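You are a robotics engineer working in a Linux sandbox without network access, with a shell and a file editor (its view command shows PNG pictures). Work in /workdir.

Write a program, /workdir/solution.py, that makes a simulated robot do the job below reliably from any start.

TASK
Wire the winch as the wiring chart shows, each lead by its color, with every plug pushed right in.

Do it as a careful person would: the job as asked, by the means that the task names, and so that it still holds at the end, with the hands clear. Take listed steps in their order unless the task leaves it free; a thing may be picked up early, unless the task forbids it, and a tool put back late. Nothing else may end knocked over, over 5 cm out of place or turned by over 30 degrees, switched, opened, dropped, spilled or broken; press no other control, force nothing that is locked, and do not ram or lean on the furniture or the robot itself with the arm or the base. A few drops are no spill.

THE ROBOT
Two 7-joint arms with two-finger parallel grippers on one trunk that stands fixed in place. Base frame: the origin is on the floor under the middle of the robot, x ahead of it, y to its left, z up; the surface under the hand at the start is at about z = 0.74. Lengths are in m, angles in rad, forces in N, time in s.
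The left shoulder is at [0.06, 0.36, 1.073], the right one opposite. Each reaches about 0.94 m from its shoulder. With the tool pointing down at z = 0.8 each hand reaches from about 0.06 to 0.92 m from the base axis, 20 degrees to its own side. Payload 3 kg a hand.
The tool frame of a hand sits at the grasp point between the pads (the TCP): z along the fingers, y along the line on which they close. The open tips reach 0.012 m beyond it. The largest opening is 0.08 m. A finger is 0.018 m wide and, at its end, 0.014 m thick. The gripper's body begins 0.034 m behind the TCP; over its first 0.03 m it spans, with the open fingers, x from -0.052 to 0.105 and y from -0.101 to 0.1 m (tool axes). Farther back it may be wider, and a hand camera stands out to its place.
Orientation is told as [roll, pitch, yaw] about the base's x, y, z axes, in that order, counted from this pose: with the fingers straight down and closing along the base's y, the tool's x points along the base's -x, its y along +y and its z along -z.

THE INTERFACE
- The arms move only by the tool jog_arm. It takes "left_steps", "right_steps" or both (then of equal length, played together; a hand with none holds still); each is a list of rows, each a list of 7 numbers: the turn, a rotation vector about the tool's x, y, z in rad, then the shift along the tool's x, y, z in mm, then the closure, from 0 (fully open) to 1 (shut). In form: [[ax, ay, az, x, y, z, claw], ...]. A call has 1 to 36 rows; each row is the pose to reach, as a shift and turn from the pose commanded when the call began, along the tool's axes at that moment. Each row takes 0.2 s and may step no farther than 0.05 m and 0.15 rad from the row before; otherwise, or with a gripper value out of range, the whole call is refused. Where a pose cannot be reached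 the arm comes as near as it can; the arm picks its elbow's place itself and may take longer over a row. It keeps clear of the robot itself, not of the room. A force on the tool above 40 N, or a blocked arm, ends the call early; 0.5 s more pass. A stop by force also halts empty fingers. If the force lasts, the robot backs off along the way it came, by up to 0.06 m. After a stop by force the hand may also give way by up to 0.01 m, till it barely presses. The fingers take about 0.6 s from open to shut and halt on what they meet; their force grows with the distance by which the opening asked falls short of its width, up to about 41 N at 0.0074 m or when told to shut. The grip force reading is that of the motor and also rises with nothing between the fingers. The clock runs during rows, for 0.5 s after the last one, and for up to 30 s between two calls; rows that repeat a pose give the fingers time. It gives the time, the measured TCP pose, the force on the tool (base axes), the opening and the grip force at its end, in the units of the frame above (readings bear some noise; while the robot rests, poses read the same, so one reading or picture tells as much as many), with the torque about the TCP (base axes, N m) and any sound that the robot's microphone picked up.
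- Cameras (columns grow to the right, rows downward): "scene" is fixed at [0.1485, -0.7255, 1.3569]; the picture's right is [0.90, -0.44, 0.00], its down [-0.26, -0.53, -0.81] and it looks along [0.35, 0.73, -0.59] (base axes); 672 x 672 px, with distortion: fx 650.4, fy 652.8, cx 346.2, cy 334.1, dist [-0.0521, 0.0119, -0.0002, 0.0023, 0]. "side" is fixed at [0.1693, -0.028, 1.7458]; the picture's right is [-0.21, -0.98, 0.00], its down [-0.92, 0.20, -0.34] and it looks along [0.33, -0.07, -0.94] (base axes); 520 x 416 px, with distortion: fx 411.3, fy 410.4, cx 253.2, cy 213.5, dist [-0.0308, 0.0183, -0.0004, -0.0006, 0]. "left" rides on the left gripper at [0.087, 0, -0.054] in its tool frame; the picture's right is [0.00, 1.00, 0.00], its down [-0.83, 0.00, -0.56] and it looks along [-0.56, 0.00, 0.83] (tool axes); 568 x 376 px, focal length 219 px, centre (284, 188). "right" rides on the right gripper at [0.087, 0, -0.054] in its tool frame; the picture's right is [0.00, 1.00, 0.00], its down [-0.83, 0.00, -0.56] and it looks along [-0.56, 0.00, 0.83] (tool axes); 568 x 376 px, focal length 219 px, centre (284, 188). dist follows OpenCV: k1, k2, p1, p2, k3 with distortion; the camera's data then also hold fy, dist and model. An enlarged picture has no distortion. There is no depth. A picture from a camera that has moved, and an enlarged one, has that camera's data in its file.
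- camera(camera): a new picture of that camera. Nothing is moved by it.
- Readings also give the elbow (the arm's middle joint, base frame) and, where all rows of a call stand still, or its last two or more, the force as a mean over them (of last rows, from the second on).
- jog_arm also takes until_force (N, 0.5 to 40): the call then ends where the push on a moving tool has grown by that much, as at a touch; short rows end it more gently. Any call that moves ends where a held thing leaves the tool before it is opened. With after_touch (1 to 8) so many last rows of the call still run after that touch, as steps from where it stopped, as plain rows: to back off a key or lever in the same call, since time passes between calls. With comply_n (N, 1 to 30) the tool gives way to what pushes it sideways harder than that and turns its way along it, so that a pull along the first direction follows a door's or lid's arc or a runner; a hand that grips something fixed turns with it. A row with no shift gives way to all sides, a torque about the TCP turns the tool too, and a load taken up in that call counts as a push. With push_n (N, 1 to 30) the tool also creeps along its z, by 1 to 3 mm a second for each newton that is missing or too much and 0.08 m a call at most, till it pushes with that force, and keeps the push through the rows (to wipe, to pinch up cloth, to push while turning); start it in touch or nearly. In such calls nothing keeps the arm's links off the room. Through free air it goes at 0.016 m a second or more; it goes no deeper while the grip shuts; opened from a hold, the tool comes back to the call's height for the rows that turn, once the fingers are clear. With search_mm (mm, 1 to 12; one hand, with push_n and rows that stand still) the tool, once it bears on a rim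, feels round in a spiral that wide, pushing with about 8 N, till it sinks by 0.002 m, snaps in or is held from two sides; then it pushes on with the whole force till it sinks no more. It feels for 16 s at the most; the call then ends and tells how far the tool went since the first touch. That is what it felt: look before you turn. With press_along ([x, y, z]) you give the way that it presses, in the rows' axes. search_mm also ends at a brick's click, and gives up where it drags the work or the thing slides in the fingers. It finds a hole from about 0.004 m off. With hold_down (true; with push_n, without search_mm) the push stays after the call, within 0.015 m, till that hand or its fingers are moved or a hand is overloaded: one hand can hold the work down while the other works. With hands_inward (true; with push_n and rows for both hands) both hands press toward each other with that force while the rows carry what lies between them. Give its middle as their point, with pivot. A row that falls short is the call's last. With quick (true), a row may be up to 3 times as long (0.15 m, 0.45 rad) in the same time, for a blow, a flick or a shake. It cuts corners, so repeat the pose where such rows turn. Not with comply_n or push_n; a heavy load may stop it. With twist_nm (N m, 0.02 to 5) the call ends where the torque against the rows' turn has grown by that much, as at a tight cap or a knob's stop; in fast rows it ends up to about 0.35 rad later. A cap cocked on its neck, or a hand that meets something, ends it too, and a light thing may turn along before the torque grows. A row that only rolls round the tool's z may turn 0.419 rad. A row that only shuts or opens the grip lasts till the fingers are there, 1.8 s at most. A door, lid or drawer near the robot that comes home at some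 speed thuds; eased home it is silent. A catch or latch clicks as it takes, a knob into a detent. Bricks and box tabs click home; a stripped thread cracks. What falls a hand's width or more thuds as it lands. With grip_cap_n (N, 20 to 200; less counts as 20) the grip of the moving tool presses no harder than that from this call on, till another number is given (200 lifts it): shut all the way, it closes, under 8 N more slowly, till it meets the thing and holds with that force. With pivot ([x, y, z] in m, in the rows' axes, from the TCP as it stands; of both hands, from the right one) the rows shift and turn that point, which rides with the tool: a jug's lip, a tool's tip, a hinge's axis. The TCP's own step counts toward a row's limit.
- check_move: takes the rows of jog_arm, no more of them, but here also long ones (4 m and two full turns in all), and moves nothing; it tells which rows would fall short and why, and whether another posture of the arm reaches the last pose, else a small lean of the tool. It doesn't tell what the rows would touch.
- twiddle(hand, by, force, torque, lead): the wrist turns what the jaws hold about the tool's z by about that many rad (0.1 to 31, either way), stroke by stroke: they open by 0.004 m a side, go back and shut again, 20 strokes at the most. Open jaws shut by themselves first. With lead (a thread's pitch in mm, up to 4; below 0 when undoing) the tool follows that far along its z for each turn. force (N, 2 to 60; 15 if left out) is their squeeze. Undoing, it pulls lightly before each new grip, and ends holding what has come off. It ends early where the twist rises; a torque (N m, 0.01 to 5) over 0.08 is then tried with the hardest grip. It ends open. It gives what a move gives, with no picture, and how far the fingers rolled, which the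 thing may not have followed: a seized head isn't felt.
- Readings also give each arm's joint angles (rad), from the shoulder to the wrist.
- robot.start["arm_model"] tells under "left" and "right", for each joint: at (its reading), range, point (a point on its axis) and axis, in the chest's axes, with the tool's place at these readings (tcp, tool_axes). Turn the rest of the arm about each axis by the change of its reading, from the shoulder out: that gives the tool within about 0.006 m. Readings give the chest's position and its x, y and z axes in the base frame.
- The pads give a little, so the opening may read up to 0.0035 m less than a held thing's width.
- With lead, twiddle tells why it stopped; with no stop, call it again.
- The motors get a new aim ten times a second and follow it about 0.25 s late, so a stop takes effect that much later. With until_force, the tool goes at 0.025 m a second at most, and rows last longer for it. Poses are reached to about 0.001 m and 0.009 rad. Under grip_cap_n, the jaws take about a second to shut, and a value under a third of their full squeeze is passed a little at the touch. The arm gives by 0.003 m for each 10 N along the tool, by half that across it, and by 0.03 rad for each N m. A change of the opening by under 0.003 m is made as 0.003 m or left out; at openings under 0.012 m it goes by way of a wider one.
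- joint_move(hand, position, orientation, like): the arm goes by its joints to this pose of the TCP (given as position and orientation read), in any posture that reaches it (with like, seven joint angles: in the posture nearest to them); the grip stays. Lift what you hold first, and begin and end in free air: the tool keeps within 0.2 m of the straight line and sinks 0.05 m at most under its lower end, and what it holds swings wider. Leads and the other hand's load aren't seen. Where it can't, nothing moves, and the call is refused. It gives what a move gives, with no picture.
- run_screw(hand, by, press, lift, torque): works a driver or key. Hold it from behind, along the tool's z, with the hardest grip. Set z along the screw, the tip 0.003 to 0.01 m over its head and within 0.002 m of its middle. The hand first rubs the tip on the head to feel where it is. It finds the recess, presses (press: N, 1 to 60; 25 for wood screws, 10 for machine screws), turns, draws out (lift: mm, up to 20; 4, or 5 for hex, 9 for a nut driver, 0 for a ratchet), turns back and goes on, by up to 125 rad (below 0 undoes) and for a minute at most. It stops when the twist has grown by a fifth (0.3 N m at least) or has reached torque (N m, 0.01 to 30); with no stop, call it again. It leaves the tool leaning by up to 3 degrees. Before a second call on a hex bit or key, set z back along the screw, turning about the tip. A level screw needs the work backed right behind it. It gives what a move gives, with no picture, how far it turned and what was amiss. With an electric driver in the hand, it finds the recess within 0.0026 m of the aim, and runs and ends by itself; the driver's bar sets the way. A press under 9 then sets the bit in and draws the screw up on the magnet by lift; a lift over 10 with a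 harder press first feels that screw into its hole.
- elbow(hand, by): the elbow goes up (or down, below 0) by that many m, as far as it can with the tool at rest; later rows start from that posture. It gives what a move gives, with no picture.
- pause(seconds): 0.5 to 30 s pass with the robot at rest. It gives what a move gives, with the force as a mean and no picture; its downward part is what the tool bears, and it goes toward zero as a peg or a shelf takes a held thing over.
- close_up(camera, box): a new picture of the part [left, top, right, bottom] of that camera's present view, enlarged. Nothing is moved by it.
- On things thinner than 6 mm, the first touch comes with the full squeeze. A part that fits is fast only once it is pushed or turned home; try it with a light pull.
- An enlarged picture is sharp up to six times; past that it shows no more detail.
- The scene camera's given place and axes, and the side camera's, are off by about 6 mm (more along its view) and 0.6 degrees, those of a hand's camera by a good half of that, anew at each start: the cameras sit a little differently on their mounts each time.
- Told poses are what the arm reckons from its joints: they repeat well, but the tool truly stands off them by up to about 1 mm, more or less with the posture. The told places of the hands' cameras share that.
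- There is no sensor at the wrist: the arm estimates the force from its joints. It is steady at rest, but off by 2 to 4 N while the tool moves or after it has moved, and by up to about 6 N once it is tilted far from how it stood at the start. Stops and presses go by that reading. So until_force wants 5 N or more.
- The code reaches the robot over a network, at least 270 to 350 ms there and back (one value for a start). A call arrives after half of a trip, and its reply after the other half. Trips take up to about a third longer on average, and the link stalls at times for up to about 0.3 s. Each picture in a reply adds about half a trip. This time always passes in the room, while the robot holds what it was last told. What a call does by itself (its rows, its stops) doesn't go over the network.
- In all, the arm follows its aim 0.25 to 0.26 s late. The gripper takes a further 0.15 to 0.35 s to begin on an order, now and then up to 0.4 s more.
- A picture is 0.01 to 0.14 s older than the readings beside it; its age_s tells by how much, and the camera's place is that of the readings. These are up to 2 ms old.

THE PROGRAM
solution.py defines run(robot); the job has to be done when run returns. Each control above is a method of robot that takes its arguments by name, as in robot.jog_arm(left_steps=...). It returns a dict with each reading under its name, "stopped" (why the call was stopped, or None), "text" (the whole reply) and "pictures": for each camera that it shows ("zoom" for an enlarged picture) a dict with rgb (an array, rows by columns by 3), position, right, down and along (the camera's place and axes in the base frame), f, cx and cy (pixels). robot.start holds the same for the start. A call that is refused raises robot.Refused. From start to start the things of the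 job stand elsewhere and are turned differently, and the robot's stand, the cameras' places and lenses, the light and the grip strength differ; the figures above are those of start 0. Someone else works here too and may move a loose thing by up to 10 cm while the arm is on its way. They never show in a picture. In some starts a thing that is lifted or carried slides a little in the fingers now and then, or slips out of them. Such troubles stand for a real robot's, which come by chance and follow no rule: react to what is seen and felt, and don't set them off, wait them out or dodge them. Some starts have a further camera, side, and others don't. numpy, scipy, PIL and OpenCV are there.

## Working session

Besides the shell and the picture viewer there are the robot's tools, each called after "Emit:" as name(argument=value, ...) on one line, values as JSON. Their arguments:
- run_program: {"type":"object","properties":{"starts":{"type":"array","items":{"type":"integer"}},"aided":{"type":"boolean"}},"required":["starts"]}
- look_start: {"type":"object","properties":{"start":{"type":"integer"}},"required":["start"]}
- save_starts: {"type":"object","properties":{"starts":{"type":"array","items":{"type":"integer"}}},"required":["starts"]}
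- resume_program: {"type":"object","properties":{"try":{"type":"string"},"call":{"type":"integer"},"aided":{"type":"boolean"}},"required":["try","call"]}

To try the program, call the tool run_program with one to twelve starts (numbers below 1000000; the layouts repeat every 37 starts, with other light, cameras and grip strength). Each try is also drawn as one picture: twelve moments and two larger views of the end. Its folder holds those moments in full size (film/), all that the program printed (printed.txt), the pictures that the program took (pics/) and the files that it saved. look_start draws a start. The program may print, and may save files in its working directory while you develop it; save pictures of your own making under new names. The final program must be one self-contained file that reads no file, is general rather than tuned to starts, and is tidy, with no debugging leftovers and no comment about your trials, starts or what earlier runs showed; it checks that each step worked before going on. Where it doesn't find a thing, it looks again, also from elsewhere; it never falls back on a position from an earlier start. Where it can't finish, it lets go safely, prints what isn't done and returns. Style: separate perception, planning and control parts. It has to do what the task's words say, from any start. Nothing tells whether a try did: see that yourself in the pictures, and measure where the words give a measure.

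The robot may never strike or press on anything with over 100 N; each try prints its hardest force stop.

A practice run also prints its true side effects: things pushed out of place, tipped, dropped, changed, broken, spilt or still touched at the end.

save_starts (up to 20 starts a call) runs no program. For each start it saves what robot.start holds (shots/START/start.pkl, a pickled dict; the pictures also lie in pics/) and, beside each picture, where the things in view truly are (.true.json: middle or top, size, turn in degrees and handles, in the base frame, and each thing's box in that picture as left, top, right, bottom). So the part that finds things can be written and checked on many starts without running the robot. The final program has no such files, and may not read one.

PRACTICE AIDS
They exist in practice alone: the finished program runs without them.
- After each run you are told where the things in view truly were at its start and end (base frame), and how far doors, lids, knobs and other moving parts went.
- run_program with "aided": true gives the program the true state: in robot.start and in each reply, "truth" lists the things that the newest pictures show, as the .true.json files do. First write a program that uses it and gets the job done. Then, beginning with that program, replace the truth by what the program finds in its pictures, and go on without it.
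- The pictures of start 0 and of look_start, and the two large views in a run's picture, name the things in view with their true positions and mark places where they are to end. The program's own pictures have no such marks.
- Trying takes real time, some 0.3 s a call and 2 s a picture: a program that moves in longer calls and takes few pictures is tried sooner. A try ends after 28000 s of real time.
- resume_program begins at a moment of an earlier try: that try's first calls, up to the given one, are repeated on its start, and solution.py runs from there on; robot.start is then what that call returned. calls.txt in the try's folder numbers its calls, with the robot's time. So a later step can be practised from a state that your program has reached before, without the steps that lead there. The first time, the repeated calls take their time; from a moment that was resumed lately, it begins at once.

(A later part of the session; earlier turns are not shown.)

```bash
cd /workdir && python3 - <<'E'
from PIL import Image, ImageDraw
import glob
def sheet(starts,name):
    W,H=284,188
    o=Image.new('RGB',(W*5,H*2*len(starts)))
    for r,s in enumerate(starts):
        fs=sorted(glob.glob(f'runs/042_start{s}/pics/*_zoom.png'))[-10:]
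        for k,f in enumerate(fs):
            im=Image.open(f).convert('RGB').resize((W,H))
            ImageDraw.Draw(im).text((3,H-12),f'{s} {f[-12:-9]}',fill=(255,255,0))
            o.paste(im,((k%5)*W,(2*r+k//5)*H))
    o.save(name)
sheet([132824,673000,429770],'v/endA.png'); sheet([645921,951305,763972],'v/endB.png')
E
cmp dev/final_b.txt solution.py && cmp runs/042_start645921/solution.py solution.py && echo same
for r in 038 039 042; do for d in runs/${r}_*; do echo "$d slips=$(grep -c 'left the tool\|slipped' $d/printed.txt) regrip=$(grep -c 'sits badly' $d/printed.txt) $(tail -1 $d/printed.txt)"; done; done
```

```text
same
runs/038_start101842 slips=0 regrip=0 All plugs are home.
runs/038_start236123 slips=0 regrip=0 All plugs are home.
runs/038_start246312 slips=1 regrip=2 All plugs are home.
runs/038_start534305 slips=2 regrip=0 All plugs are home.
runs/038_start656871 slips=0 regrip=0 All plugs are home.
runs/038_start682772 slips=0 regrip=0 All plugs are home.
runs/038_start725473 slips=0 regrip=0 All plugs are home.
runs/038_start849034 slips=1 regrip=0 All plugs are home.
runs/038_start857550 slips=0 regrip=0 All plugs are home.
runs/038_start90865 slips=0 regrip=0 All plugs are home.
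runs/038_start96222 slips=0 regrip=0 All plugs are home.
runs/038_start973076 slips=0 regrip=0 All plugs are home.
runs/039_start110098 slips=0 regrip=0 All plugs are home.
runs/039_start118778 slips=0 regrip=0 All plugs are home.
runs/039_start124729 slips=2 regrip=0 All plugs are home.
runs/039_start260782 slips=0 regrip=0 All plugs are home.
runs/039_start402441 slips=0 regrip=0 All plugs are home.
runs/039_start562917 slips=2 regrip=0 All plugs are home.
runs/039_start703111 slips=0 regrip=0 All plugs are home.
runs/039_start861336 slips=0 regrip=2 All plugs are home.
runs/039_start900533 slips=0 regrip=0 All plugs are home.
runs/039_start904692 slips=1 regrip=0 All plugs are home.
runs/039_start975344 slips=0 regrip=0 All plugs are home.
runs/039_start99884 slips=0 regrip=0 All plugs are home.
runs/042_start132824 slips=0 regrip=0 All plugs are home.
runs/042_start150994 slips=0 regrip=0 All plugs are home.
runs/042_start333389 slips=0 regrip=0 All plugs are home.
runs/042_start429770 slips=1 regrip=1 All plugs are home.
runs/042_start542918 slips=1 regrip=0 All plugs are home.
runs/042_start645921 slips=0 regrip=0 All plugs are home.
runs/042_start655940 slips=1 regrip=0 All plugs are home.
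runs/042_start673000 slips=0 regrip=0 All plugs are home.
runs/042_start763972 slips=0 regrip=0 All plugs are home.
runs/042_start945544 slips=1 regrip=0 All plugs are home.
runs/042_start951305 slips=0 regrip=0 All plugs are home.
runs/042_start954480 slips=0 regrip=0 All plugs are home.
```

View /workdir/v/endA.png

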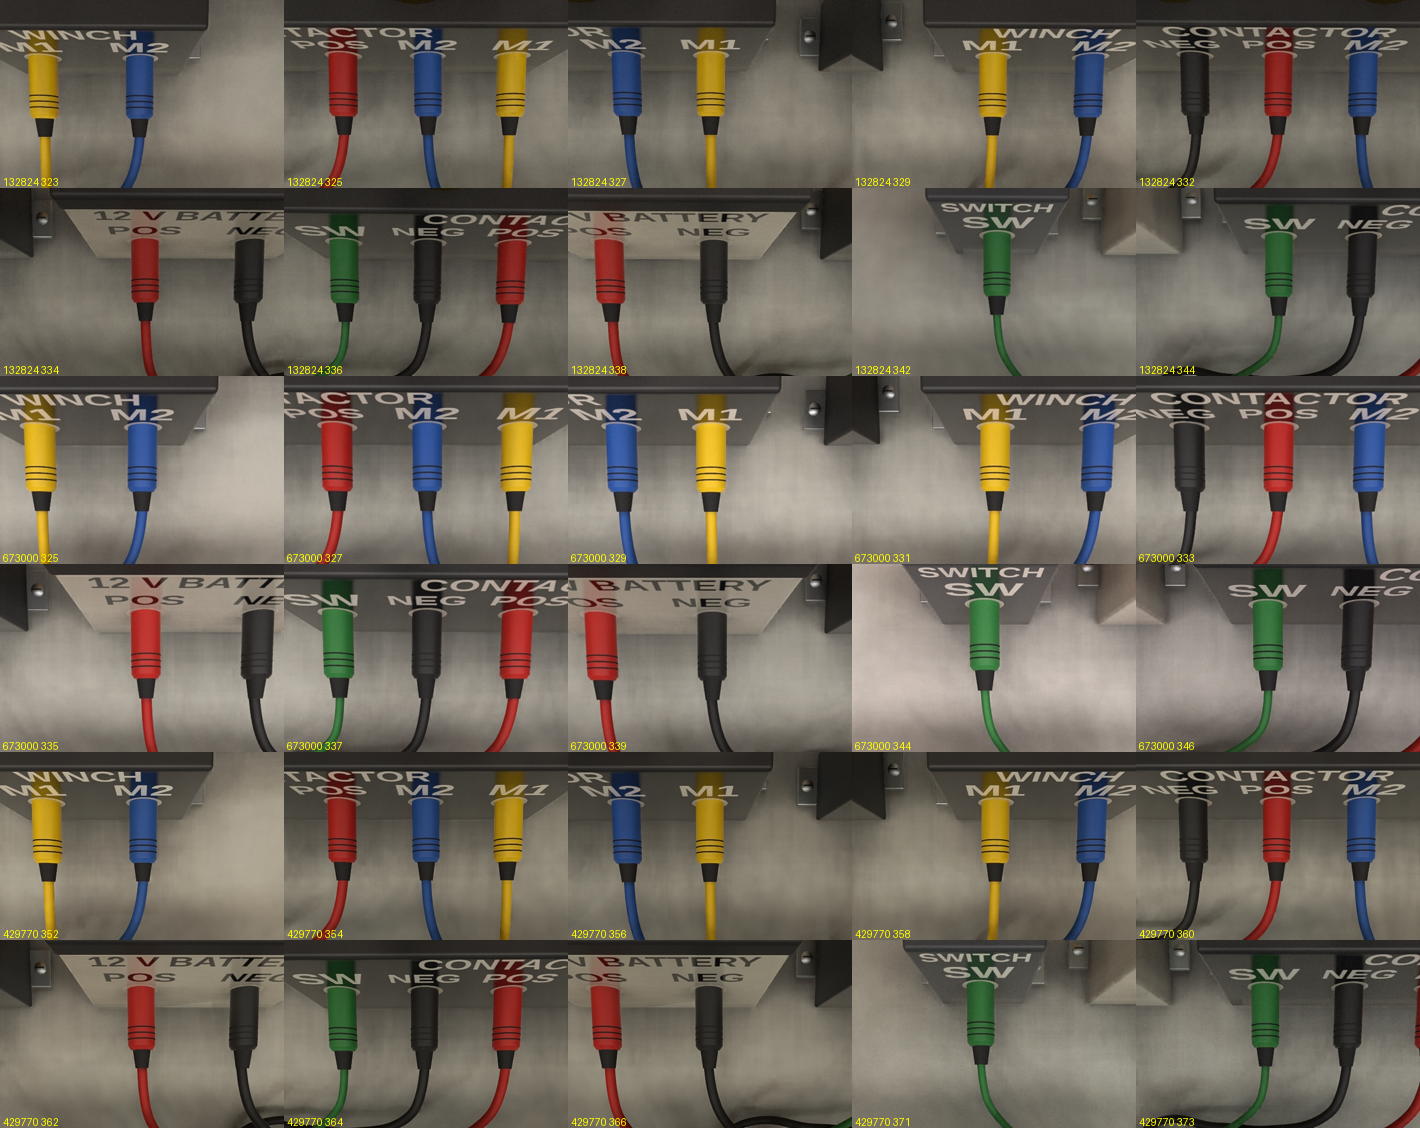

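View /workdir/v/endB.png

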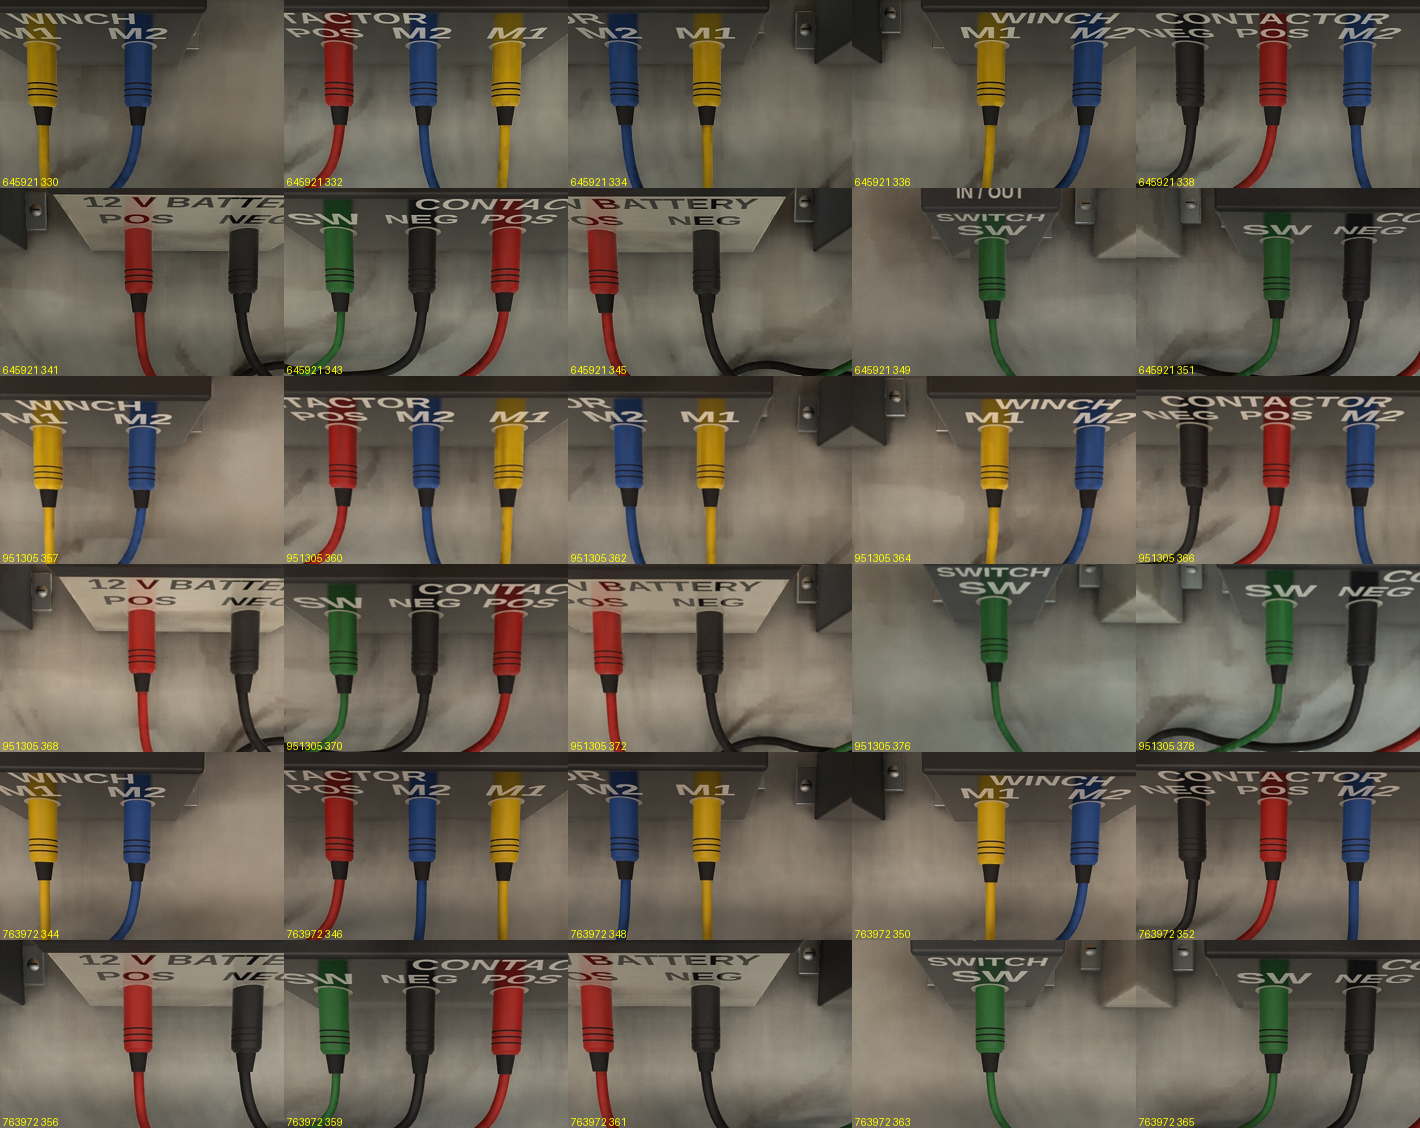

